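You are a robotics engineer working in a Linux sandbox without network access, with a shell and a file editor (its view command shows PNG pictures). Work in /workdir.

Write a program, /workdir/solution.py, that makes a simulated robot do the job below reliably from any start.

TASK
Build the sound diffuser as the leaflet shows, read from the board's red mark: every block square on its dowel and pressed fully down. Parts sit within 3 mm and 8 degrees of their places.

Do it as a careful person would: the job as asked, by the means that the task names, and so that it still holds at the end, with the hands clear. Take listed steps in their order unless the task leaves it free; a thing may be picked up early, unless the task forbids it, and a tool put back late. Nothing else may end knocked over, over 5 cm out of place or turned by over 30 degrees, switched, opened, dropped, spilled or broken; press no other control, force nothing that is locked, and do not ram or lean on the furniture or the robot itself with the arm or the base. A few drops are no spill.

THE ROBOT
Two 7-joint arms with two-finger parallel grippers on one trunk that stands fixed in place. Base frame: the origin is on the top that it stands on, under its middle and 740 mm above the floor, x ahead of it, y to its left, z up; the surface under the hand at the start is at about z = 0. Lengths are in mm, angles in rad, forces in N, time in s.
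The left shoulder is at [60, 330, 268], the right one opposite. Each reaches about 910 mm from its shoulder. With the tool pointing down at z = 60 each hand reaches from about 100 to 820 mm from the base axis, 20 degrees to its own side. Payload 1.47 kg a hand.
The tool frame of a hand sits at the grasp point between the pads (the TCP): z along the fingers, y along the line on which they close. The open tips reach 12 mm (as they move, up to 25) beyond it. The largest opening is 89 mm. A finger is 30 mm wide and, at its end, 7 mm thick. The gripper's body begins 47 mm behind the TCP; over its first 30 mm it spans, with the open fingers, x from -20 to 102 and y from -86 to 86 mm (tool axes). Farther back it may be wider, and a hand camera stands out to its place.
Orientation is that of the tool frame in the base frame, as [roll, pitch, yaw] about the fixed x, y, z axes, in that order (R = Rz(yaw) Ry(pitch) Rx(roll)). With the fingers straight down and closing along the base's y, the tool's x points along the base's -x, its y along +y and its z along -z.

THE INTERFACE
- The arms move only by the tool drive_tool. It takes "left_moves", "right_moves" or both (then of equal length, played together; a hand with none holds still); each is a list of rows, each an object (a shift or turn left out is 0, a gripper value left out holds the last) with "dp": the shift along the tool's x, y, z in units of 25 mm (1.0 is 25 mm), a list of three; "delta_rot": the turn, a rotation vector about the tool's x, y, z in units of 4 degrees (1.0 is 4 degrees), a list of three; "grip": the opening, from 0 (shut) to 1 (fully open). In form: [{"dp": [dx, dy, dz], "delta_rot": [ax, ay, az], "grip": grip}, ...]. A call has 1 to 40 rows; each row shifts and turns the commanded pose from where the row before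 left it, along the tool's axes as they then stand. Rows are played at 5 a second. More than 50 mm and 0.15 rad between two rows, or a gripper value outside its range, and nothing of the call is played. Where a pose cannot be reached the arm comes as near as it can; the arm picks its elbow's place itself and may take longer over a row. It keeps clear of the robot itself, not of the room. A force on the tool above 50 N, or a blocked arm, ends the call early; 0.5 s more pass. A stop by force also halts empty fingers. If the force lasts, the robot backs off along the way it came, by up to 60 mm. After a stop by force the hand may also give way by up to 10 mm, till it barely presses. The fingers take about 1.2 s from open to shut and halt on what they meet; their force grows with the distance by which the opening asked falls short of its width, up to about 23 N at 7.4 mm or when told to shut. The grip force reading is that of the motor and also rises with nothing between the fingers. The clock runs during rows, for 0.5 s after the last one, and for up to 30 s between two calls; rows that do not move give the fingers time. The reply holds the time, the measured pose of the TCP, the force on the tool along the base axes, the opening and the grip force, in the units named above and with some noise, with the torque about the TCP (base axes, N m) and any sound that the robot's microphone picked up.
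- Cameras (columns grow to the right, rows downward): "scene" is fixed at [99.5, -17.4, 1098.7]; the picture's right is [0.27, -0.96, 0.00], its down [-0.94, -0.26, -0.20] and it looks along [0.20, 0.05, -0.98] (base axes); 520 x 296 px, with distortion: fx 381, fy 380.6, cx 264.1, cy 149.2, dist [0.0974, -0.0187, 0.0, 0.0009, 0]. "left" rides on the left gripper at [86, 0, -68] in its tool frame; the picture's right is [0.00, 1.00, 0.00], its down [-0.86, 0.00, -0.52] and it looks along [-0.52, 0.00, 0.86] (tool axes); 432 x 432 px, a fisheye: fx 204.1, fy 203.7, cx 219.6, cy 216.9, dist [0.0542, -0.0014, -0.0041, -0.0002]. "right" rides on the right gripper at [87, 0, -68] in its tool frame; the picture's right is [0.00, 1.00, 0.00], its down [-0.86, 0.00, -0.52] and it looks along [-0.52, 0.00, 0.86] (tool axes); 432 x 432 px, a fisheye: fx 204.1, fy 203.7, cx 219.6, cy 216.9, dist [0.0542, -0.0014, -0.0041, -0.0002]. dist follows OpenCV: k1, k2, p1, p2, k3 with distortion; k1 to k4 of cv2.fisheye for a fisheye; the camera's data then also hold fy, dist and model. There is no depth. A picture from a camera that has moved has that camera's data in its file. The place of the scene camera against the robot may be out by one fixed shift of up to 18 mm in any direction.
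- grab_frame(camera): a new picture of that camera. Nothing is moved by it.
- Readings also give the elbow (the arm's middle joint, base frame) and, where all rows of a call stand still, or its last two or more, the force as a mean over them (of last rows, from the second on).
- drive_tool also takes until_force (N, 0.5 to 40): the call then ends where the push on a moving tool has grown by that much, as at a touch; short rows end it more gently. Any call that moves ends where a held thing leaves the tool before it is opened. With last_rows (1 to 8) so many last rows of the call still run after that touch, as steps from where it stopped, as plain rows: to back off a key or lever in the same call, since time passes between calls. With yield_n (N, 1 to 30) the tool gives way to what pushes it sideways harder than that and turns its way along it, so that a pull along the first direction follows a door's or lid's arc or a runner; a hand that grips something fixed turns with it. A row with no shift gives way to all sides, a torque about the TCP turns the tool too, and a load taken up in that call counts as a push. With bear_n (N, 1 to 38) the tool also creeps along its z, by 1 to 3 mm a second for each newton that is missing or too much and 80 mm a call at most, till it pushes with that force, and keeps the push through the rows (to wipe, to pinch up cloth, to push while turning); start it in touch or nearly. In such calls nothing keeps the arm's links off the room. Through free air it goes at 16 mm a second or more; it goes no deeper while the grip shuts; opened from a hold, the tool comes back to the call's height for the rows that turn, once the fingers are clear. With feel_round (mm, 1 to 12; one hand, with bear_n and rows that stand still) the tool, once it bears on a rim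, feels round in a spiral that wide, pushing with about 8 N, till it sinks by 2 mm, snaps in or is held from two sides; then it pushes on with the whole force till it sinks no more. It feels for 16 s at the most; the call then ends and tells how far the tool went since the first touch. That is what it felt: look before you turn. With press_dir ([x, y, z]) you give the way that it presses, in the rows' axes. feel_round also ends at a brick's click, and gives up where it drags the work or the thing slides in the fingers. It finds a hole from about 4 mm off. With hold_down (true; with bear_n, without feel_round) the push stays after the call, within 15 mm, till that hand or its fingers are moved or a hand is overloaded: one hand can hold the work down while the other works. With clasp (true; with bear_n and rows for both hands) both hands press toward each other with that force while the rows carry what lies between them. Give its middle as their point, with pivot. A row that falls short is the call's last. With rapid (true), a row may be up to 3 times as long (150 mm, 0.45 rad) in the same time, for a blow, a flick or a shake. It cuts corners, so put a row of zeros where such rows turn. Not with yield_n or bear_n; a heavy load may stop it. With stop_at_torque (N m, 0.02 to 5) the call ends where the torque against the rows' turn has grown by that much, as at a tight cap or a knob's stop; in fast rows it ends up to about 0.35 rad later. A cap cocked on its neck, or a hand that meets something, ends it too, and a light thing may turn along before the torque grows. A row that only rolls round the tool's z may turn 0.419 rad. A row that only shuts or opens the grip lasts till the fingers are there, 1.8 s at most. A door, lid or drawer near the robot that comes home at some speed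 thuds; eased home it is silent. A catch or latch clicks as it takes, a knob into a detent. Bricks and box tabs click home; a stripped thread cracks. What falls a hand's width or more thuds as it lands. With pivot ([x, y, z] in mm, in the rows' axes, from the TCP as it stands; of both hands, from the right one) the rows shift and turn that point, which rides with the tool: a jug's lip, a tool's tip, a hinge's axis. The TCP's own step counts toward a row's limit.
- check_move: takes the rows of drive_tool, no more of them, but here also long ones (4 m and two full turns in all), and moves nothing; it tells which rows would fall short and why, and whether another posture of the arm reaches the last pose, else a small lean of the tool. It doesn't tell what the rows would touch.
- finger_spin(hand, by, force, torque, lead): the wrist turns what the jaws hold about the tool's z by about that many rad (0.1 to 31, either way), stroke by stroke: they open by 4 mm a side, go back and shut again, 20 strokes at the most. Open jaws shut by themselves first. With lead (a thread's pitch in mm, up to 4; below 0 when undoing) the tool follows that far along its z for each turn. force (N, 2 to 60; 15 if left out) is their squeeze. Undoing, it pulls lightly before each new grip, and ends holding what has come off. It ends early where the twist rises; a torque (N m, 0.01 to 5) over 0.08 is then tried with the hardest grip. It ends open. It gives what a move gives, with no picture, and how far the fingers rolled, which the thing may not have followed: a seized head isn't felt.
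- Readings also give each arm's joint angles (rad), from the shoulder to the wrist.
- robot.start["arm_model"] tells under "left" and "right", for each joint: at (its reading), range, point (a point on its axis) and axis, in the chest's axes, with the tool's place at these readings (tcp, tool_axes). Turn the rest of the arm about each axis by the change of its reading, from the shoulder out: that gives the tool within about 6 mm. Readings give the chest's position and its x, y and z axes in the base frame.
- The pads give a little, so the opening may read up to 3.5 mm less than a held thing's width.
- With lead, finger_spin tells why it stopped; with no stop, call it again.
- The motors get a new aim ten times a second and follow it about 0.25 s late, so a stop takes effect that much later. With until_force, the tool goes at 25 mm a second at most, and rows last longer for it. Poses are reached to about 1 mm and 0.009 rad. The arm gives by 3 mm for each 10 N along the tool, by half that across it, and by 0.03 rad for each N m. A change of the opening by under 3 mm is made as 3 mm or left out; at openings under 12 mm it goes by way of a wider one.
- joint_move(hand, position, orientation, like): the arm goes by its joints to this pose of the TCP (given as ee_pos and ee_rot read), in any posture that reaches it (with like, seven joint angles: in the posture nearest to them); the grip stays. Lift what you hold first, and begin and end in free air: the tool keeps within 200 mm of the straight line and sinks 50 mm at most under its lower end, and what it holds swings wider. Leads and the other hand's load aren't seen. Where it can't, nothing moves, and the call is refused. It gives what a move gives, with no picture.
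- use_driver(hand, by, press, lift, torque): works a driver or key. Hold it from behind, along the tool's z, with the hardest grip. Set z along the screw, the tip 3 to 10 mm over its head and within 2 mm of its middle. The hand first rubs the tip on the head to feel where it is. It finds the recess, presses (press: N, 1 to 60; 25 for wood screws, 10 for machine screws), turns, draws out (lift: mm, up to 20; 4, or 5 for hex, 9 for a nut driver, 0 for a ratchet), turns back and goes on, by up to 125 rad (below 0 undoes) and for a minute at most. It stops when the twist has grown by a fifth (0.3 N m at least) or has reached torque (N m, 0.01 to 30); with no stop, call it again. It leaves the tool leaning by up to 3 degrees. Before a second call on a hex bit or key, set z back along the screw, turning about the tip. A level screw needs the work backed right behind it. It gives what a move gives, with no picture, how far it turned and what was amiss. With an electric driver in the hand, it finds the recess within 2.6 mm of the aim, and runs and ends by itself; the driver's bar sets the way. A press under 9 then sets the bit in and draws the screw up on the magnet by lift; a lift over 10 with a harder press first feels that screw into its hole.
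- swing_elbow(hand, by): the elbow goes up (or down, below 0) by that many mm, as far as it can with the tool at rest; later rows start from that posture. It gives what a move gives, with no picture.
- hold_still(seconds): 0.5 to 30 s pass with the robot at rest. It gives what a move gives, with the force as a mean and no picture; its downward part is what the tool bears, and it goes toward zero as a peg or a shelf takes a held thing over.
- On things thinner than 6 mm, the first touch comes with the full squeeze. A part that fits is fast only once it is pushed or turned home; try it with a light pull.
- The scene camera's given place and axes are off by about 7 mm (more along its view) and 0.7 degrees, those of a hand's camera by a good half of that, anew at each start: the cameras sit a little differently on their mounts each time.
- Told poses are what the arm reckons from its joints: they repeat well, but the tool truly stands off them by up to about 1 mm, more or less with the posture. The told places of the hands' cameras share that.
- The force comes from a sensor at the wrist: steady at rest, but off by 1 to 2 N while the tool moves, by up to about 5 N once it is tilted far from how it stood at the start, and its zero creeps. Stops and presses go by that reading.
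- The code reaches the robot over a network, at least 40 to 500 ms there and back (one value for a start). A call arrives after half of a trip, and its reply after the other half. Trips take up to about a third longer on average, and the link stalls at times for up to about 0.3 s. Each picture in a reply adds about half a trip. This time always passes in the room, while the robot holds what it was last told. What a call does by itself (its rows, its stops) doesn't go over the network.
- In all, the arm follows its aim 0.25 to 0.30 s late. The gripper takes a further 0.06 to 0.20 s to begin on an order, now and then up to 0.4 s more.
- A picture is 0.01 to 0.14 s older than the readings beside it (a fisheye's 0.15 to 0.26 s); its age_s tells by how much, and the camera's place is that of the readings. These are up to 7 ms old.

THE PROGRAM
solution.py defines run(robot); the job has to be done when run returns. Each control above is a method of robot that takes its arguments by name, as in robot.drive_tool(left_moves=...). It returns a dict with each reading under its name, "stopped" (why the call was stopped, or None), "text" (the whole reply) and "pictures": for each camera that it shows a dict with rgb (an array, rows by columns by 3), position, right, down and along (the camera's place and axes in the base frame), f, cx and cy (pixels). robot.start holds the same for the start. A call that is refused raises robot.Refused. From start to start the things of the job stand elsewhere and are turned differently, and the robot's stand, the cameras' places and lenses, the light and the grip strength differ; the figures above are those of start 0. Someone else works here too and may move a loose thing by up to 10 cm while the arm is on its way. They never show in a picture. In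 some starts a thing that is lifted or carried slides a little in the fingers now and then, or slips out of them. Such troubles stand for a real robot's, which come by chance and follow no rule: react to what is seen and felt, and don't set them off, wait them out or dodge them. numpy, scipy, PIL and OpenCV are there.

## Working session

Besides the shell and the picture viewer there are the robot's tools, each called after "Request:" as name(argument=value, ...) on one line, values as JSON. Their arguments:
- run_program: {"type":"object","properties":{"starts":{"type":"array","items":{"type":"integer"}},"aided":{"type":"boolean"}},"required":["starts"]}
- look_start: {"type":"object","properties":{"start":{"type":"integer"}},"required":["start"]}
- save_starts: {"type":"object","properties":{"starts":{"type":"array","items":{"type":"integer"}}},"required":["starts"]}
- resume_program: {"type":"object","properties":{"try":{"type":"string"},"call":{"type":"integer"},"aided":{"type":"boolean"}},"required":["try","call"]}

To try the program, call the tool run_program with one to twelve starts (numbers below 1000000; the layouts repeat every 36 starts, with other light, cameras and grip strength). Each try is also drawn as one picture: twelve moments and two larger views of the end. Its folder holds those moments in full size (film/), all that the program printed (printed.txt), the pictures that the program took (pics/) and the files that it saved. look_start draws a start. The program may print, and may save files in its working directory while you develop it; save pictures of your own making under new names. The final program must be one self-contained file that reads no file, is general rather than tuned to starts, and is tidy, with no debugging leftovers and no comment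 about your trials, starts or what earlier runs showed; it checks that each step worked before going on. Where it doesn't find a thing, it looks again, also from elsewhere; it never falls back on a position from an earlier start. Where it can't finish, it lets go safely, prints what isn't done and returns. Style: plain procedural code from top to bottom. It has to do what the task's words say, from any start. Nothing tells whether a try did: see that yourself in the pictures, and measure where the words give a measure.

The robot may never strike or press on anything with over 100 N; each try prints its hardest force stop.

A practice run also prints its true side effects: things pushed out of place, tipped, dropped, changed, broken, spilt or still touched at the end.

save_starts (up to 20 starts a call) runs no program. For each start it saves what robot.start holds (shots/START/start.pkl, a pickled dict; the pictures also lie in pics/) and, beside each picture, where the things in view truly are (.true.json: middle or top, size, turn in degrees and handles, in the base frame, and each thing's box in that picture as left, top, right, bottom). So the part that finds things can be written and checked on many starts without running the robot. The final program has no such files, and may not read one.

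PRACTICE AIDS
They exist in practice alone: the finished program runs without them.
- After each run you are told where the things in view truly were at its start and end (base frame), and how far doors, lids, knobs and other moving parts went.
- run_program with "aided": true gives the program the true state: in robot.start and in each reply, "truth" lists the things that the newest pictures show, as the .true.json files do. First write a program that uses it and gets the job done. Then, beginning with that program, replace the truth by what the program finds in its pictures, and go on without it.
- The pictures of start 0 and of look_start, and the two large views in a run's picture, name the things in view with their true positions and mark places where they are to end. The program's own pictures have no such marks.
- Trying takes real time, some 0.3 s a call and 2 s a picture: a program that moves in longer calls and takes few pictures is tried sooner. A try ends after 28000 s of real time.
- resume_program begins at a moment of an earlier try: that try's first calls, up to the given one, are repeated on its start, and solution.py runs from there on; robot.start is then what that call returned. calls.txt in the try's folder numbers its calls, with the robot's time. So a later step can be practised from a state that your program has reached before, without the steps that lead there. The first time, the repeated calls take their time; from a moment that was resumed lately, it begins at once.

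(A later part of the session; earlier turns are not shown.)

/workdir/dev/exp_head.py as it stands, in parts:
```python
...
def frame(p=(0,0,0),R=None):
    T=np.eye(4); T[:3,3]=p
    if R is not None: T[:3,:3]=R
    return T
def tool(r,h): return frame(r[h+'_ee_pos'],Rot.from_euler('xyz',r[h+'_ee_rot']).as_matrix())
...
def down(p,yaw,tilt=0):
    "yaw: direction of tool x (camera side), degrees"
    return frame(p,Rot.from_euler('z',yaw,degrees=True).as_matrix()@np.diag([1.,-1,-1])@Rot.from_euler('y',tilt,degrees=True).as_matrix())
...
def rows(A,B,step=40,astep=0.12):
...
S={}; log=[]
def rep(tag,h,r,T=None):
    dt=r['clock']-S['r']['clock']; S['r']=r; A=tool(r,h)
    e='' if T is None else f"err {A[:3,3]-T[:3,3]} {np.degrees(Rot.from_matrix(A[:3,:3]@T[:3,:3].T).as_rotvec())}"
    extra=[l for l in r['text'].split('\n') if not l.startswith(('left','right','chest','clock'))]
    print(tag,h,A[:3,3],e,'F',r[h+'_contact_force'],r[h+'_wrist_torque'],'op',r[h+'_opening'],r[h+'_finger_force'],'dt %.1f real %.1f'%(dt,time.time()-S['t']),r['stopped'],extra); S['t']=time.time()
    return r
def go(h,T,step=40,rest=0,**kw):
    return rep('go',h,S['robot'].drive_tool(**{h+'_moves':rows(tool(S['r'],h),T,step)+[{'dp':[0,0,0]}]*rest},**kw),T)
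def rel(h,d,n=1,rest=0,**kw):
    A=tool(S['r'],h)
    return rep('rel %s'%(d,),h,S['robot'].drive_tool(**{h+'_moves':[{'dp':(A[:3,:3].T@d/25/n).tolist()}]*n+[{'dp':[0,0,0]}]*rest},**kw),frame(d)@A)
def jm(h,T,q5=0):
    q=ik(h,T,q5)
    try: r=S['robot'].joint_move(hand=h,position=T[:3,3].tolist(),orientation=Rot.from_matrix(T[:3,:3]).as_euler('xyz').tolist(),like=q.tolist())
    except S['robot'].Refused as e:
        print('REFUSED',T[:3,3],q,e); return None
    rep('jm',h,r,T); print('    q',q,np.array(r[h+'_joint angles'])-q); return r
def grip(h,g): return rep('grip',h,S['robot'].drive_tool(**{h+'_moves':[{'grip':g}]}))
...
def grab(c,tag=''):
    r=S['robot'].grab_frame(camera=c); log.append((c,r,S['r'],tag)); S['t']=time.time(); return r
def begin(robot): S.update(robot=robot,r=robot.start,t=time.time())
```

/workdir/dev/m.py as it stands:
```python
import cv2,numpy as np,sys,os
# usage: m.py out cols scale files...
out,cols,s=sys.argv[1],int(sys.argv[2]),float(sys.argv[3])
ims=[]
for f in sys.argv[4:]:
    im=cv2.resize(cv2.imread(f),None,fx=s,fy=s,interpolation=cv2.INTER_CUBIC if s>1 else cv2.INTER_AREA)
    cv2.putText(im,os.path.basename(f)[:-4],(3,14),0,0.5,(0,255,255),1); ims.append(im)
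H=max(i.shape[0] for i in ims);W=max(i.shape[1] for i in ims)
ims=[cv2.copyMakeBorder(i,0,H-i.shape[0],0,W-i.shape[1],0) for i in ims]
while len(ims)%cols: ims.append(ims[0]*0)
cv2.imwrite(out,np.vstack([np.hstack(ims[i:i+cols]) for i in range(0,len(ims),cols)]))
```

```bash
cd /workdir; cat runs/005*/printed.txt | cut -c1-330
```

```text
jm right [ 379.6 -329.8  300. ] err [-0.4  0.2  0. ] [ 0.02 -0.11  0.11] F [0.2, -0.1, -0.3] [0.02, 0.03, 0.0] op 88.7 0.0 dt 3.8 real 2.5 None []
    q [ 0.   -0.55  0.    2.34  0.    1.35  0.  ] [-0.03 -0.    0.02  0.    0.01 -0.   -0.01]
jm left [380.  329.5 299.8] err [ 0.  -0.5 -0.2] [-0.09 -0.    0.11] F [0.0, 0.0, 0.1] [0.0, 0.0, 0.0] op 88.7 0.1 dt 3.5 real 2.9 None []
    q [ 0.   -0.55  0.    2.34  0.    1.35  0.  ] [ 0.01 -0.   -0.01  0.   -0.   -0.    0.01]
jm left [329.3  81.6 159.8] err [-0.7 -0.4 -0.2] [ 0.16  0.11 -0.22] F [0.0, -0.1, 0.2] [0.01, 0.01, -0.01] op 88.7 0.0 dt 1.6 real 2.1 None []
    q [ 0.74 -0.25  0.    2.51  0.    0.88 -0.72] [-0.02  0.    0.02 -0.    0.    0.   -0.01]
rel [0. 0. 0.] left [329.7  82.1 160.1] err [0.4 0.5 0.3] [-0.3   0.08  0.23] F [-0.1, 0.0, 0.0] [0.0, -0.01, 0.0] op 88.7 0.0 dt 0.8 real 0.7 None []
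rel [0.3 0.  0. ] left [329.8  82.  160.1] err [-0.2 -0.1  0. ] [0.11 0.01 0.  ] F [0.0, 0.0, 0.0] [-0.01, -0.01, -0.01] op 88.7 0.0 dt 0.9 real 0.7 None []
rel [0.3 0.  0. ] left [330.9  82.4 160. ] err [ 0.8  0.4 -0.1] [0. 0. 0.] F [0.0, 0.1, 0.1] [-0.02, 0.01, 0.0] op 88.7 0.1 dt 0.8 real 0.6 None []
rel [0.3 0.  0. ] left [330.8  82.3 160.1] err [-0.4 -0.1  0.1] [0. 0. 0.] F [0.0, 0.1, 0.2] [-0.02, 0.0, 0.0] op 88.7 0.0 dt 0.8 real 0.6 None []
rel [0.3 0.  0. ] left [330.8  82.3 160.1] err [-0.3  0.   0. ] [0. 0. 0.] F [0.0, 0.1, 0.1] [-0.01, 0.0, 0.0] op 88.7 0.0 dt 0.8 real 0.6 None []
rel [-0.3  0.   0. ] left [330.8  82.3 160.1] err [0.3 0.  0. ] [0. 0. 0.] F [0.1, 0.1, 0.2] [-0.02, 0.01, 0.0] op 88.7 0.0 dt 0.8 real 1.2 None []
rel [-0.3  0.   0. ] left [330.8  82.3 160.1] err [0.3 0.  0. ] [0. 0. 0.] F [0.0, 0.1, 0.2] [-0.01, -0.01, 0.0] op 88.7 0.1 dt 0.9 real 0.7 None []
rel [-0.3  0.   0. ] left [330.8  82.3 160.1] err [0.3 0.  0. ] [0. 0. 0.] F [0.1, 0.1, 0.1] [-0.02, 0.01, 0.0] op 88.7 0.0 dt 0.8 real 0.7 None []
rel [-0.3  0.   0. ] left [329.9  81.7 160.3] err [-0.6 -0.6  0.2] [ 0.01 -0.11  0.  ] F [0.1, 0.0, 0.2] [-0.01, 0.02, 0.0] op 88.7 0.1 dt 0.8 real 0.5 None []
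rel [0.  0.5 0. ] left [330.   81.8 160.2] err [ 0.1 -0.4 -0.1] [-0.01  0.11 -0.  ] F [0.1, 0.1, 0.1] [-0.01, 0.02, 0.0] op 88.7 0.0 dt 0.8 real 0.7 None []
rel [0.  0.5 0. ] left [329.9  82.9 160. ] err [-0.1  0.6 -0.2] [-0.1  -0.13  0.  ] F [0.2, 0.1, 0.2] [-0.01, 0.02, 0.0] op 88.7 0.0 dt 0.9 real 0.7 None []
rel [ 0.  -0.5  0. ] left [329.8  82.8 160. ] err [-0.1  0.4  0. ] [ 0.1   0.13 -0.  ] F [0.1, 0.1, 0.2] [-0.01, 0.02, 0.0] op 88.7 0.0 dt 0.8 real 0.6 None []
rel [ 0.  -0.5  0. ] left [330.   81.7 159.8] err [ 0.2 -0.6 -0.2] [0. 0. 0.] F [0.1, 0.0, 0.4] [0.0, 0.01, 0.0] op 88.7 0.0 dt 0.8 real 1.2 None []
rel [  0.   0. -20.] left [330.7  82.1 140.1] err [0.7 0.4 0.3] [0. 0. 0.] F [0.0, 0.0, 0.3] [-0.01, 0.01, 0.0] op 88.7 0.1 dt 0.8 real 0.7 None []
rel [  0.   0. -20.] left [329.7  82.2 120.1] err [-1.   0.1  0. ] [0. 0. 0.] F [-0.2, 0.0, 0.3] [0.0, -0.03, 0.0] op 88.7 0.0 dt 0.8 real 0.6 None []
rel [ 0.  0. 20.] left [330.   82.5 140.4] err [0.3 0.3 0.3] [-0.1  -0.13  0.  ] F [0.0, 0.2, -0.1] [-0.02, -0.01, 0.0] op 88.7 0.1 dt 0.9 real 0.6 None []
rel [ 0.  0. 20.] left [329.7  82.2 159.9] err [-0.3 -0.3 -0.5] [0. 0. 0.] F [0.1, 0.2, 0.0] [-0.03, 0.0, 0.0] op 88.7 0.0 dt 0.8 real 0.5 None []
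rel [0. 0. 0.] left [329.8  82.2 159.6] err [ 0.1  0.  -0.3] [ 0.1   0.13 -0.  ] F [0.1, 0.2, -0.1] [-0.04, 0.01, 0.0] op 88.7 0.0 dt 0.8 real 0.6 None []
jm left [381.   87.1 149.5] err [ 0.27 -0.13 -0.5 ] [-0.09 -0.01 -0.01] F [-0.1, 0.2, 0.1] [-0.04, -0.01, 0.01] op 88.7 0.0 dt 2.7 real 2.4 None []
    q [ 0.65 -0.12  0.    2.41 -0.    0.85 -2.39] [ 0.03  0.   -0.03  0.   -0.   -0.    0.  ]
still left [380.9  87.1 149.6]  F [-0.1, 0.1, 0.0] [-0.01, -0.02, 0.01] op 88.7 0.0 dt 1.3 real 0.9 None []
jm left [325.5 131.7 150.1] err [-0.27 -0.03  0.1 ] [-0.09 -0.22 -0.22] F [0.0, 0.1, 0.1] [-0.01, 0.0, 0.0] op 88.7 0.1 dt 2.7 real 2.3 None []
    q [ 0.64 -0.36  0.    2.64 -0.    0.86 -0.83] [ 0. -0.  0.  0. -0. -0. -0.]
still left [325.7 131.6 150.1]  F [0.2, 0.1, 0.1] [-0.01, 0.01, 0.0] op 88.7 0.0 dt 1.4 real 1.1 None []
jm left [280.6  76.8 149.6] err [-0.67  0.03 -0.4 ] [0.08 0.12 0.07] F [-0.1, 0.2, 0.0] [-0.03, -0.02, 0.0] op 88.7 0.2 dt 3.0 real 1.8 None []
    q [ 0.85 -0.35  0.    2.63  0.    0.86  0.96] [-0.04 -0.    0.04 -0.    0.02  0.   -0.01]
still left [280.8  76.8 149.7]  F [-0.1, 0.2, 0.1] [-0.03, -0.02, 0.0] op 88.7 0.0 dt 1.2 real 1.0 None []
jm left [336.3  32.4 150.1] err [0.07 0.13 0.1 ] [0.22 0.06 0.2 ] F [-0.2, 0.0, 0.2] [0.0, -0.04, 0.0] op 88.7 0.2 dt 2.8 real 1.5 None []
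    q [ 0.82 -0.1   0.    2.4  -0.    0.85  2.5 ] [-0.09  0.    0.09 -0.    0.01  0.   -0.01]
still left [336.1  32.6 150. ]  F [-0.1, 0.0, 0.2] [0.0, -0.02, 0.0] op 88.7 0.1 dt 1.2 real 0.6 None []
jm left [379.6 330.3 300.4] err [-0.4  0.3  0.4] [-0.21 -0.23  0.11] F [-0.1, 0.0, 0.2] [0.01, -0.01, 0.0] op 88.7 0.2 dt 3.8 real 2.2 None []
    q [ 0.   -0.55  0.    2.34  0.    1.35  0.  ] [ 0. -0. -0.  0.  0. -0.  0.]
jm right [ 345.1 -237.9  159.4] err [ 0.1  0.1 -0.6] [-0.15  0.26 -0.11] F [-0.2, 0.2, 0.1] [-0.01, -0.02, 0.0] op 88.7 0.0 dt 1.3 real 1.4 None []
    q [ 0.31 -0.51  0.    2.72  0.    0.93  0.09] [-0.01  0.01  0.01 -0.    0.    0.   -0.  ]
grip right [ 345.4 -237.8  159.7]  F [0.1, -0.2, 0.3] [0.03, 0.0, 0.0] op 58.0 0.0 dt 1.4 real 0.7 None []
go right [ 344.9 -238.8  100.7] err [-0.1 -0.8  0.7] [-0.01 -0.12 -0.11] F [-0.2, -0.2, 0.0] [0.03, -0.03, 0.0] op 58.0 0.2 dt 1.2 real 1.1 None []
go right [ 352.8 -235.9   74.1] err [ 7.8  2.1 15.1] [ 3.62 -1.21  0.52] F [-3.6, -9.7, 33.1] [2.02, 0.05, 0.21] op 59.7 3.6 dt 1.4 real 1.3 None []
grip right [ 349.  -235.8   68.5]  F [0.2, -0.6, -0.2] [0.06, 0.01, 0.0] op 42.3 0.1 dt 1.4 real 1.2 stopped in row 1 (right hand): the force on the tool passed its limit at 50 N (the readings are from after the stop); the commanded pose is now the measured one ['stops so far: 1, the hardest at 50 N', 'stopped in row 1 (right ha
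go right [ 344.5 -237.   250.7] err [-0.5  1.   0.7] [-0.42 -0.39 -0.28] F [0.2, -0.4, 0.3] [0.05, 0.02, -0.01] op 42.3 0.1 dt 1.8 real 1.1 None ['stops so far: 1, the hardest at 50 N']
jm left [380.2 200.4 249.6] err [ 0.2  0.4 -0.4] [ 0.11 -0.03 -0.18] F [-0.1, 0.3, -0.2] [-0.04, -0.01, 0.0] op 88.7 0.0 dt 2.3 real 1.4 None ['stops so far: 1, the hardest at 50 N']
    q [ 0.39 -0.44  0.    2.4  -0.    1.18 -1.18] [ 0.01  0.   -0.01  0.   -0.   -0.   -0.  ]
jm right [379.9 -59.8 249.8] err [-0.1  0.2 -0.2] [-0.07 -0.11  0.16] F [0.0, 0.0, 0.2] [-0.02, 0.0, 0.0] op 42.3 0.1 dt 3.7 real 2.7 None ['stops so far: 1, the hardest at 50 N']
    q [ 0.14 -0.19  0.    2.64  1.56  1.35 -2.44] [ 0.03  0.   -0.03 -0.   -0.   -0.01 -0.  ]
jm left [380.  120.2 250.1] err [0.  0.2 0.1] [-0.1   0.05  0.02] F [-0.1, 0.3, -0.1] [-0.04, -0.02, 0.01] op 88.7 0.0 dt 2.5 real 1.8 None ['stops so far: 1, the hardest at 50 N']
    q [ 0.07 -0.38  0.    2.62  1.18  1.21 -2.15] [ 0.02  0.   -0.02  0.   -0.   -0.    0.  ]
jm left [379.8 329.9 299.9] err [-0.2 -0.1 -0.1] [-0.03 -0.11  0.11] F [0.0, 0.1, 0.1] [-0.01, -0.01, 0.0] op 88.7 0.1 dt 3.5 real 2.8 None ['stops so far: 1, the hardest at 50 N']
    q [ 0.   -0.55  0.    2.34  0.    1.35  0.  ] [-0.01 -0.    0.    0.    0.   -0.   -0.  ]
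jm right [325.1   5.3 200. ] err [0.08 0.35 0.  ] [ 0.33 -0.08 -0.1 ] F [-0.2, 0.1, 0.2] [-0.03, -0.04, -0.01] op 42.3 0.1 dt 4.5 real 2.7 None ['stops so far: 1, the hardest at 50 N']
    q [ 0.9  -0.11  0.    2.25 -0.    1.01  0.8 ] [-0.13 -0.    0.12  0.    0.02 -0.01 -0.01]
go right [324.9   4.6 100. ] err [-0.12 -0.35  0.  ] [-0.44  0.07  0.02] F [-0.3, -0.1, 0.0] [0.03, -0.07, 0.0] op 42.3 0.1 dt 1.2 real 1.6 None ['stops so far: 1, the hardest at 50 N']
OFF (0, 0)
go right [325.1   3.8  97.3] err [ 0.08 -1.15  0.3 ] [0.07 0.18 0.02] F [-0.4, -0.1, -0.1] [0.02, -0.07, -0.01] op 42.3 0.0 dt 1.0 real 0.6 None ['stops so far: 1, the hardest at 50 N']
go right [325.1   5.7  93.8] err [ 0.08  0.75 -0.2 ] [0.08 0.12 0.02] F [0.0, -0.3, 0.0] [0.05, -0.02, -0.01] op 42.3 0.1 dt 0.8 real 0.6 None ['stops so far: 1, the hardest at 50 N']
rel [  0.   0. -20.] right [325.2   5.8  74. ] err [0.1 0.1 0.2] [ 0.04 -0.4  -0.06] F [0.0, -0.2, 0.3] [0.04, 0.0, 0.0] op 42.3 0.0 dt 2.6 real 1.6 None ['stops so far: 1, the hardest at 50 N']
rel [ 0.  0. 23.] right [324.8   5.4  97.3] err [-0.4 -0.4  0.3] [0. 0. 0.] F [-0.3, -0.2, -0.1] [0.03, -0.05, -0.01] op 42.3 0.0 dt 1.3 real 1.9 None ['stops so far: 1, the hardest at 50 N']
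OFF (0, 4)
go right [325.    9.1  96.6] err [-0.02  0.15 -0.4 ] [0.02 0.17 0.02] F [-0.2, -0.1, -0.1] [0.02, -0.04, 0.0] op 42.3 0.0 dt 0.8 real 0.8 None ['stops so far: 1, the hardest at 50 N']
go right [325.3   9.1  93.8] err [ 0.28  0.15 -0.2 ] [0.07 0.18 0.02] F [0.0, -0.1, -0.2] [0.02, -0.02, 0.0] op 42.3 0.1 dt 0.8 real 0.8 None ['stops so far: 1, the hardest at 50 N']
rel [  0.   0. -20.] right [325.5   8.6  74.2] err [ 0.2 -0.5  0.4] [-0.06 -0.01  0.  ] F [-0.2, -0.2, 0.0] [0.02, -0.03, 0.0] op 42.3 0.1 dt 2.7 real 1.8 None ['stops so far: 1, the hardest at 50 N']
rel [ 0.   0.  22.8] right [324.7   8.6  96.7] err [-0.8  0.  -0.3] [ 0.06 -0.05 -0.  ] F [-0.1, 0.1, -0.1] [-0.02, -0.02, -0.01] op 42.3 0.1 dt 1.2 real 1.8 None ['stops so far: 1, the hardest at 50 N']
OFF (0, 3)
go right [326.1   8.1  96.9] err [ 1.08  0.15 -0.1 ] [0.07 0.18 0.02] F [-0.3, 0.0, -0.1] [0.0, -0.05, 0.0] op 42.3 0.1 dt 0.8 real 0.8 None ['stops so far: 1, the hardest at 50 N']
go right [323.8   8.2  93.8] err [-1.22  0.25 -0.2 ] [-0.33 -0.44  0.01] F [-0.4, 0.0, 0.0] [0.0, -0.06, 0.0] op 42.3 0.0 dt 0.8 real 0.6 None ['stops so far: 1, the hardest at 50 N']
rel [  0.   0. -20.] right [324.5   8.2  74. ] err [0.7 0.  0.2] [0. 0. 0.] F [-0.3, -0.1, 0.2] [0.01, -0.04, 0.0] op 42.3 0.0 dt 2.7 real 1.6 None ['stops so far: 1, the hardest at 50 N']
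rel [ 0.  0. 23.] right [324.8   7.7  97.2] err [ 0.3 -0.5  0.2] [0.06 0.01 0.  ] F [-0.2, 0.0, 0.0] [0.0, -0.04, -0.01] op 42.3 0.0 dt 1.2 real 1.3 None ['stops so far: 1, the hardest at 50 N']
OFF (0, 2)
go right [325.    7.   96.9] err [-0.02  0.05 -0.1 ] [-0.    0.23  0.02] F [-0.3, 0.2, -0.2] [-0.03, -0.06, 0.0] op 42.3 0.1 dt 0.8 real 0.6 None ['stops so far: 1, the hardest at 50 N']
go right [324.9   6.7  94.6] err [-0.12 -0.25  0.6 ] [ 0.11 -0.16 -0.1 ] F [-0.6, -0.2, 0.2] [0.03, -0.09, 0.0] op 42.3 0.1 dt 1.0 real 0.6 None ['stops so far: 1, the hardest at 50 N']
rel [  0.   0. -20.] right [325.2   7.2  74.1] err [ 0.3  0.5 -0.5] [ 0.01 -0.11  0.11] F [-0.2, 0.0, 0.1] [0.01, -0.04, 0.0] op 42.3 0.1 dt 2.6 real 1.5 None ['stops so far: 1, the hardest at 50 N']
rel [ 0.   0.  22.9] right [324.7   6.7  97.4] err [-0.5 -0.5  0.4] [0. 0. 0.] F [-0.2, -0.1, 0.2] [0.02, -0.03, 0.0] op 42.3 0.2 dt 1.2 real 1.5 None ['stops so far: 1, the hardest at 50 N']
OFF (0, -4)
go right [325.2   1.6  96.4] err [ 0.18  0.65 -0.6 ] [ 0.07  0.24 -0.1 ] F [0.0, -0.1, 0.1] [0.01, -0.01, -0.02] op 42.3 0.1 dt 0.9 real 0.7 None ['stops so far: 1, the hardest at 50 N']
go right [325.5   0.5  94.3] err [ 0.48 -0.45  0.3 ] [-0.06  0.22  0.02] F [-0.1, 0.0, -0.2] [0.01, -0.03, 0.0] op 42.3 0.1 dt 0.8 real 0.6 None ['stops so far: 1, the hardest at 50 N']
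rel [  0.   0. -20.] right [325.    0.2  73.7] err [-0.5 -0.3 -0.6] [0. 0. 0.] F [-0.3, 0.1, -0.1] [-0.02, -0.05, 0.0] op 42.3 0.0 dt 2.6 real 1.6 None ['stops so far: 1, the hardest at 50 N']
rel [ 0.   0.  23.3] right [325.    0.5  97.3] err [0.  0.3 0.3] [0. 0. 0.] F [-0.1, 0.1, -0.4] [-0.01, -0.03, -0.01] op 42.3 0.0 dt 1.2 real 1.5 None ['stops so far: 1, the hardest at 50 N']
OFF (0, -3)
go right [325.    2.2  97.6] err [-0.02  0.25  0.6 ] [-0.33 -0.44  0.01] F [0.1, 0.0, 0.2] [0.0, 0.01, -0.01] op 42.3 0.0 dt 0.9 real 0.5 None ['stops so far: 1, the hardest at 50 N']
go right [325.3   2.3  94.1] err [0.28 0.35 0.1 ] [ 0.08  0.12 -0.1 ] F [-0.2, -0.2, 0.1] [0.02, -0.03, 0.0] op 42.3 0.1 dt 0.8 real 0.6 None ['stops so far: 1, the hardest at 50 N']
rel [  0.   0. -20.] right [325.1   2.3  73.4] err [-0.2  0.  -0.7] [-0.01  0.06  0.11] F [0.0, -0.1, 0.3] [0.02, -0.01, 0.0] op 42.3 0.0 dt 2.6 real 1.5 None ['stops so far: 1, the hardest at 50 N']
rel [ 0.   0.  23.6] right [324.9   2.   97.6] err [-0.2 -0.3  0.6] [0. 0. 0.] F [-0.4, -0.1, 0.1] [0.02, -0.06, -0.01] op 42.3 0.2 dt 1.2 real 1.8 None ['stops so far: 1, the hardest at 50 N']
OFF (0, -2)
go right [324.7   2.9  96.4] err [-0.32 -0.05 -0.6 ] [0.07 0.18 0.02] F [-0.5, 0.1, -0.4] [-0.01, -0.08, 0.0] op 42.3 0.0 dt 0.8 real 0.8 None ['stops so far: 1, the hardest at 50 N']
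go right [325.6   3.4  94.3] err [0.58 0.45 0.3 ] [ 0.23 -0.26  0.02] F [-0.2, -0.1, -0.1] [0.01, -0.03, -0.01] op 42.3 0.0 dt 0.9 real 0.8 None ['stops so far: 1, the hardest at 50 N']
rel [  0.   0. -20.] right [325.6   2.8  74.1] err [ 0.  -0.6 -0.2] [-0.11 -0.01 -0.  ] F [-0.2, 0.0, -0.1] [0.01, -0.04, 0.0] op 42.3 0.0 dt 2.6 real 1.9 None ['stops so far: 1, the hardest at 50 N']
rel [ 0.   0.  22.9] right [325.1   3.1  97.1] err [-0.5  0.3  0.1] [ 0.13 -0.1   0.  ] F [-0.1, 0.1, -0.1] [-0.02, -0.03, -0.01] op 42.3 0.0 dt 1.2 real 1.8 None ['stops so far: 1, the hardest at 50 N']
OFF (0, 0)
go right [325.8   4.6  97.1] err [ 0.78 -0.35  0.1 ] [0.07 0.18 0.02] F [0.0, -0.1, 0.0] [0.02, -0.03, 0.0] op 42.3 0.1 dt 0.8 real 0.8 None ['stops so far: 1, the hardest at 50 N']
go right [324.4   5.   94.3] err [-0.62  0.05  0.3 ] [-0.39  0.07 -0.1 ] F [-0.1, -0.1, 0.0] [0.02, -0.03, 0.0] op 42.3 0.0 dt 0.9 real 0.6 None ['stops so far: 1, the hardest at 50 N']
rel [  0.   0. -20.] right [324.4   4.7  73.8] err [ 0.  -0.3 -0.5] [0.   0.   0.11] F [-0.2, 0.0, 0.0] [-0.01, -0.04, 0.0] op 42.3 0.0 dt 2.6 real 1.7 None ['stops so far: 1, the hardest at 50 N']
rel [ 0.   0.  23.2] right [324.6   4.5  96.5] err [ 0.2 -0.2 -0.5] [0. 0. 0.] F [-0.1, -0.1, 0.0] [0.02, -0.03, 0.0] op 42.3 0.1 dt 1.2 real 0.8 None ['stops so far: 1, the hardest at 50 N']
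rel [ 0.  0. -2.] right [324.9   4.9  95.1] err [0.3 0.4 0.6] [0. 0. 0.] F [0.1, 0.1, 0.0] [-0.01, 0.0, 0.0] op 42.3 0.1 dt 1.2 real 1.3 None ['stops so far: 1, the hardest at 50 N']
rel [ 0.  0. -2.] right [325.    4.8  93.3] err [ 0.1 -0.1  0.2] [0. 0. 0.] F [-0.1, 0.0, -0.1] [0.01, -0.02, 0.0] op 42.3 0.0 dt 1.3 real 0.9 None ['stops so far: 1, the hardest at 50 N']
rel [ 0.  0. -2.] right [325.1   4.8  91.1] err [ 0.1  0.  -0.2] [0. 0. 0.] F [-0.4, -0.2, 0.0] [0.03, -0.06, 0.0] op 42.3 0.1 dt 1.2 real 1.2 None ['stops so far: 1, the hardest at 50 N']
rel [ 0.  0. -2.] right [324.9   5.   89.1] err [-0.2  0.2  0. ] [0. 0. 0.] F [0.1, 0.0, 0.3] [0.0, 0.01, 0.0] op 42.3 0.0 dt 1.2 real 0.9 None ['stops so far: 1, the hardest at 50 N']
rel [ 0.  0. -2.] right [324.7   4.9  87.1] err [-0.2 -0.1  0. ] [0. 0. 0.] F [0.1, 0.1, 0.2] [-0.01, 0.02, 0.0] op 42.3 0.1 dt 1.2 real 0.9 None ['stops so far: 1, the hardest at 50 N']
rel [ 0.  0. -2.] right [325.    4.8  84.9] err [ 0.3 -0.1 -0.2] [0. 0. 0.] F [-0.1, -0.1, 0.2] [0.01, -0.02, 0.0] op 42.3 0.0 dt 1.3 real 1.4 None ['stops so far: 1, the hardest at 50 N']
rel [ 0.  0. -2.] right [325.    4.8  83.2] err [0.  0.  0.3] [0. 0. 0.] F [-0.4, 0.0, 0.1] [0.0, -0.07, 0.01] op 42.3 0.0 dt 1.2 real 0.7 None ['stops so far: 1, the hardest at 50 N']
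rel [ 0.  0. -2.] right [324.9   4.8  81. ] err [-0.1  0.  -0.2] [0. 0. 0.] F [-0.4, -0.2, 0.0] [0.03, -0.08, 0.01] op 42.3 0.1 dt 1.2 real 0.7 None ['stops so far: 1, the hardest at 50 N']
rel [ 0.  0. -2.] right [324.7   4.5  78.7] err [-0.2 -0.3 -0.3] [0. 0. 0.] F [0.0, 0.1, 0.2] [0.0, -0.02, 0.0] op 42.3 0.1 dt 1.2 real 0.9 None ['stops so far: 1, the hardest at 50 N']
rel [ 0.  0. -2.] right [324.8   4.6  76.9] err [0.1 0.1 0.2] [0. 0. 0.] F [-0.2, -0.1, 0.2] [0.02, -0.04, 0.0] op 42.3 0.0 dt 1.2 real 0.7 None ['stops so far: 1, the hardest at 50 N']
rel [ 0.  0. -2.] right [325.1   4.8  75. ] err [0.3 0.2 0.1] [0. 0. 0.] F [-0.1, -0.1, 0.1] [0.01, -0.03, 0.0] op 42.3 0.0 dt 1.3 real 0.7 None ['stops so far: 1, the hardest at 50 N']
rel [ 0.  0. -2.] right [325.    4.8  72.9] err [-0.1  0.  -0.1] [0. 0. 0.] F [-0.2, -0.1, 0.2] [0.02, -0.03, 0.0] op 42.3 0.0 dt 1.2 real 1.4 None ['stops so far: 1, the hardest at 50 N']
grip right [325.    4.9  73. ]  F [-0.1, 0.1, 0.2] [0.0, -0.01, 0.0] op 49.3 0.0 dt 1.2 real 0.7 None ['stops so far: 1, the hardest at 50 N']
rel [ 0.  0. 60.] right [324.2   4.7 133.1] err [-0.8 -0.2  0.1] [ 0.07 -0.11 -0.  ] F [-0.2, 0.0, 0.2] [0.0, -0.03, -0.01] op 49.3 0.0 dt 1.2 real 0.9 None ['stops so far: 1, the hardest at 50 N']
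```

```bash
cd /workdir/runs/005*/pics; ls *.png | tr '\n' ' '; python3 /workdir/dev/m.py /workdir/v/a.png 3 1.4 $(ls *.png | sed -n '13,14p;18,20p')
```

```text
000_left.png 000_right.png 000_scene.png 027_left.png 029_left.png 031_left.png 034_left.png 036_left.png 038_left.png 041_left.png 043_left.png 048_right.png 050_right.png 053_right.png 055_right.png 057_right.png 061_right.png 062_left.png 065_left.png 066_right.png 071_right.png 126_right.png 129_right.png 
```

View /workdir/v/a.png

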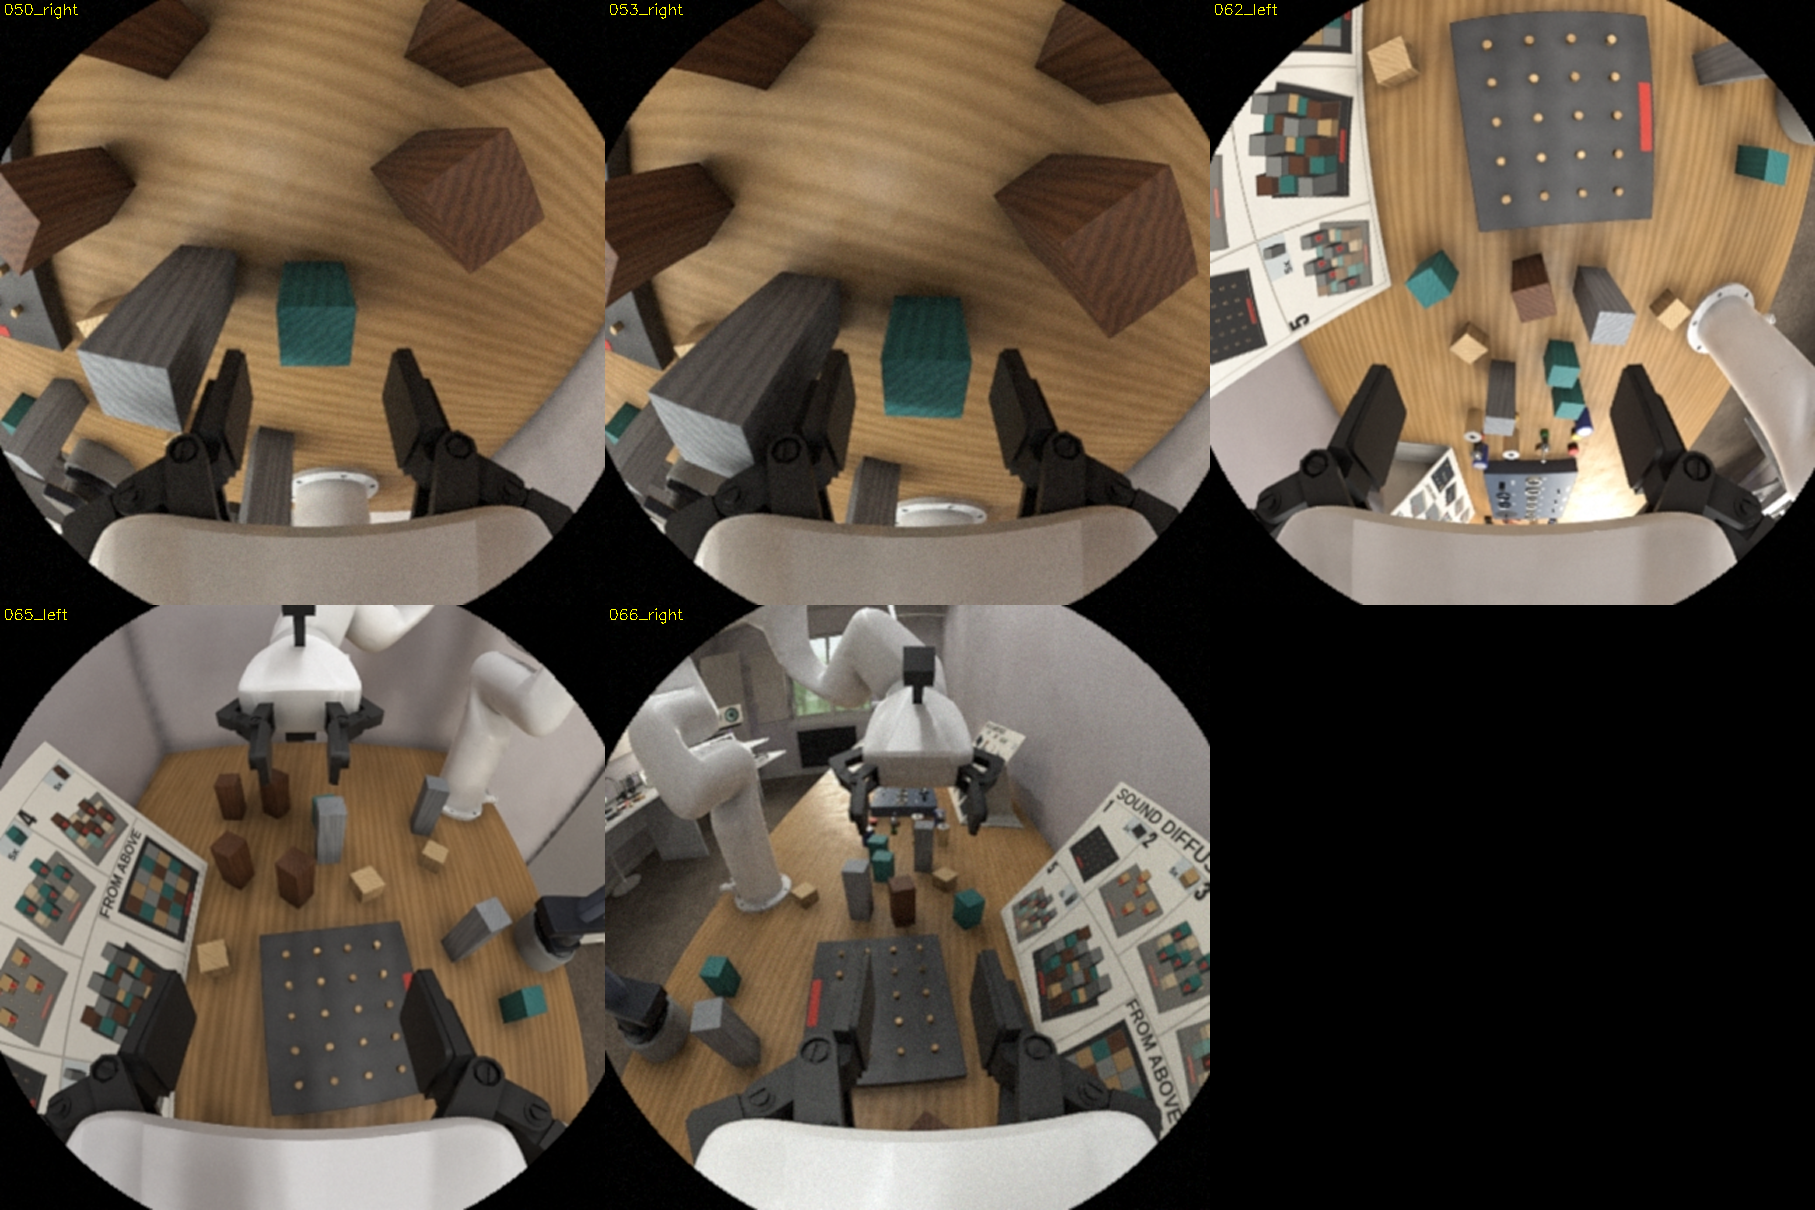

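```bash
cd /workdir; python3 - <<'E'
s=open('dev/exp_head.py').read()
i=s.index('def go(h,T'); j=s.index('def jm(')
s=s[:i]+'''def go(h,T,step=40,rest=0,**kw):
    r=rep('go',h,S['robot'].drive_tool(**{h+'_moves':rows(S[h],T,step)+[{'dp':[0,0,0]}]*rest},**kw),T)
    S[h]=tool(r,h) if r['stopped'] else T
    return r
def rel(h,d,step=40,rest=0,**kw): return go(h,frame(d)@S[h],step,rest,**kw)
'''+s[j:]
s=s.replace("    rep('jm',h,r,T);","    S[h]=T; rep('jm',h,r,T);")
open('dev/exp_head.py','w').write(s)
E
cat dev/exp_head.py - > solution.py <<'E'
def run(robot):
    begin(robot)
    jm('right',down([380,-330,300],0))
    jm('left',down([330,130,230],-90,90))
    h='right'
    for g in (1,.6):
        grip(h,g)
        for yaw in (0,90,-90):
            jm(h,down([330,0,200],yaw)); grab('left','shape')
    jm(h,down([429,-276,160],54)); grab(h,'pre')
    go(h,down([429,-276,84],54),15); grab(h,'pre')
    grip(h,0); grab(h,'held')
    go(h,down([429,-276,250],54)); grab(h,'held')
    jm(h,down([330,-80,250],90,90)); grab(h,'held'); grab('left','under')
    jm('left',down([380,330,300],0))
    a=np.radians(-84); B=frame([331,82,0],Rot.from_euler('z',a).as_matrix())
    p=(B@[76,-14,0,1])[:3]
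    jm(h,down(p+[0,0,250],6))
    go(h,down(p+[0,0,124],6)); grab(h,'hover')
    for off in [(0,5),(0,4),(0,3),(0,2),(0,-5),(0,-4),(0,-3),(0,-2),(0,0)]:
        print('OFF',off)
        go(h,down(p+[*off,120],6))
        rel(h,[0,0,-10],1,until_force=4)
        go(h,down(p+[*off,120],6))
    for i in range(14):
        r=rel(h,[0,0,-2],2,2)
        if r[h+'_contact_force'][2]>30: break
    grab(h,'in')
    grip(h,.55)
    rel(h,[0,0,60],20); grab(h,'after')
    pickle.dump(log,open('log.pkl','wb'))
E
```

```text
(no output)
```

Request:
run_program(starts=[0], aided=true)

```text
start 0: the program ran to its end; ended at 107 s after 76 calls; force stops 0; side effects: none; picture: runs/006_start0/film.png
truly, at the start (base frame, mm): dowel board middle [331.0, 82.0, 16.0], turned -84.0 degrees; beige block middle [439.0, 353.0, 15.0], turned 44.0 degrees; beige block middle [494.0, 15.0, 15.0], turned 16.0 degrees; beige block middle [169.0, 303.0, 15.0], turned -36.0 degrees; beige block middle [288.0, -99.0, 15.0], turned -153.0 degrees; beige block middle [167.0, -156.0, 15.0], turned 56.0 degrees; teal block middle [89.0, 97.0, 28.0], turned 2.0 degrees; teal block middle [345.0, -238.0, 28.0], turned -167.0 degrees; teal block middle [299.0, 453.0, 28.0], turned 77.0 degrees; teal block middle [316.0, 380.0, 28.0], turned 79.0 degrees; teal block middle [469.0, 250.0, 28.0], turned -61.0 degrees; brown block middle [508.0, -273.0, 40.0], turned -7.0 degrees; brown block middle [389.0, -91.0, 40.0], turned 141.0 degrees; brown block middle [358.0, 254.0, 40.0], turned 16.0 degrees; brown block middle [429.0, -276.0, 40.0], turned 54.0 degrees; brown block middle [480.0, -124.0, 40.0], turned -123.0 degrees
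truly, at the end (base frame, mm): dowel board middle [331.0, 82.0, 16.0], turned -84.0 degrees; beige block middle [439.0, 353.0, 15.0], turned 44.0 degrees; beige block middle [494.0, 15.0, 15.0], turned 16.0 degrees; beige block middle [169.0, 303.0, 15.0], turned -36.0 degrees; beige block middle [288.0, -99.0, 15.0], turned -153.0 degrees; beige block middle [167.0, -156.0, 15.0], turned 56.0 degrees; teal block middle [89.0, 97.0, 28.0], turned 2.0 degrees; teal block middle [345.0, -238.0, 28.0], turned -167.0 degrees; teal block middle [299.0, 453.0, 28.0], turned 77.0 degrees; teal block middle [316.0, 380.0, 28.0], turned 79.0 degrees; teal block middle [469.0, 250.0, 28.0], turned -61.0 degrees; brown block middle [508.0, -273.0, 40.0], turned -7.0 degrees; brown block middle [389.0, -91.0, 40.0], turned 141.0 degrees; brown block middle [358.0, 254.0, 40.0], turned 16.0 degrees; brown block middle [325.0, 5.0, 61.0], turned 6.0 degrees; brown block middle [480.0, -124.0, 40.0], turned -123.0 degrees
 []
go right [324.9   4.2 119.9] err [-0.12 -0.75 -0.1 ] [-0.26 -0.03  0.02] F [-0.4, -0.1, -0.4] [0.01, -0.06, -0.01] op 36.8 23.3 dt 0.8 real 0.9 None []
go right [324.7   4.6 117.7] err [-0.32 -0.35 -0.3 ] [-0.26 -0.03  0.02] F [-0.4, -0.3, -0.4] [0.05, -0.07, 0.0] op 36.8 22.5 dt 1.2 real 1.9 None []
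go right [324.6   4.6 116.2] err [-0.42 -0.35  0.2 ] [-0.26 -0.03  0.02] F [-0.3, 0.0, -0.5] [0.0, -0.05, 0.0] op 36.8 23.0 dt 1.3 real 1.0 None []
go right [324.8   4.5 113.9] err [-0.22 -0.45 -0.1 ] [-0.26 -0.03  0.02] F [-0.3, -0.2, -0.5] [0.03, -0.06, 0.01] op 36.8 22.9 dt 1.2 real 1.0 None []
go right [324.8   4.5 111.6] err [-0.22 -0.45 -0.4 ] [-0.26 -0.03  0.02] F [-0.1, 0.0, -0.6] [0.01, -0.03, 0.0] op 36.8 23.0 dt 1.2 real 1.1 None []
go right [324.7   4.2 110.2] err [-0.32 -0.75  0.2 ] [-0.26 -0.03  0.02] F [-0.2, 0.1, -0.5] [0.04, -0.05, 0.0] op 36.8 23.0 dt 1.3 real 1.0 None []
go right [324.6   4.3 108. ] err [-0.42 -0.65  0.  ] [-0.26 -0.03  0.02] F [-0.1, 0.4, -0.5] [-0.02, -0.02, -0.01] op 36.8 23.3 dt 1.2 real 1.8 None []
go right [324.6   4.5 105.8] err [-0.42 -0.45 -0.2 ] [-0.26 -0.03  0.02] F [-0.3, 0.4, -0.2] [-0.02, -0.07, 0.0] op 36.8 22.7 dt 1.2 real 1.1 None []
go right [324.9   4.7 104.9] err [-0.12 -0.25  0.9 ] [-0.26 -0.03  0.02] F [-0.9, -0.7, 2.8] [-0.04, -0.01, 0.0] op 36.8 23.0 dt 1.3 real 1.1 None []
go right [325.    4.8 104.9] err [-0.02 -0.15  2.9 ] [-0.26 -0.03  0.02] F [-2.0, -2.3, 7.2] [-0.1, 0.05, 0.0] op 36.8 22.8 dt 1.2 real 1.0 None []
go right [325.2   5.  104.9] err [0.18 0.05 4.9 ] [-0.26 -0.03  0.02] F [-3.2, -3.8, 11.2] [-0.15, 0.1, 0.0] op 36.8 23.0 dt 1.2 real 1.1 None []
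go right [325.4   4.9 104.9] err [ 0.38 -0.05  6.9 ] [-0.22  0.09  0.13] F [-5.1, -4.7, 15.2] [-0.1, 0.15, 0.02] op 36.8 22.6 dt 1.2 real 1.8 None []
go right [325.3   5.  104.8] err [0.28 0.05 8.8 ] [-0.2  -0.08  0.02] F [-5.0, -5.3, 18.6] [-0.15, 0.13, 0.0] op 36.8 23.4 dt 1.2 real 1.1 None []
go right [325.6   5.  103.6] err [0.58 0.05 9.6 ] [-0.19 -0.19  0.02] F [-5.2, -5.7, 19.6] [-0.15, 0.05, -0.02] op 36.8 23.2 dt 1.2 real 1.0 None []
go right [326.    4.9 101.9] err [ 0.98 -0.05  9.9 ] [-0.19 -0.19  0.02] F [-4.6, -5.5, 19.8] [-0.16, 0.07, -0.02] op 36.8 22.3 dt 1.3 real 1.1 None []
grip right [325.6   4.5 101.8]  F [0.1, 0.2, 0.0] [-0.02, 0.01, 0.0] op 49.3 0.1 dt 2.0 real 1.4 None []
go right [324.5   4.2 151.4] err [-0.52 -0.75 -0.6 ] [-0.23  0.21  0.02] F [0.0, 0.1, -0.1] [-0.01, -0.02, 0.0] op 49.3 0.0 dt 1.2 real 1.3 None []
```

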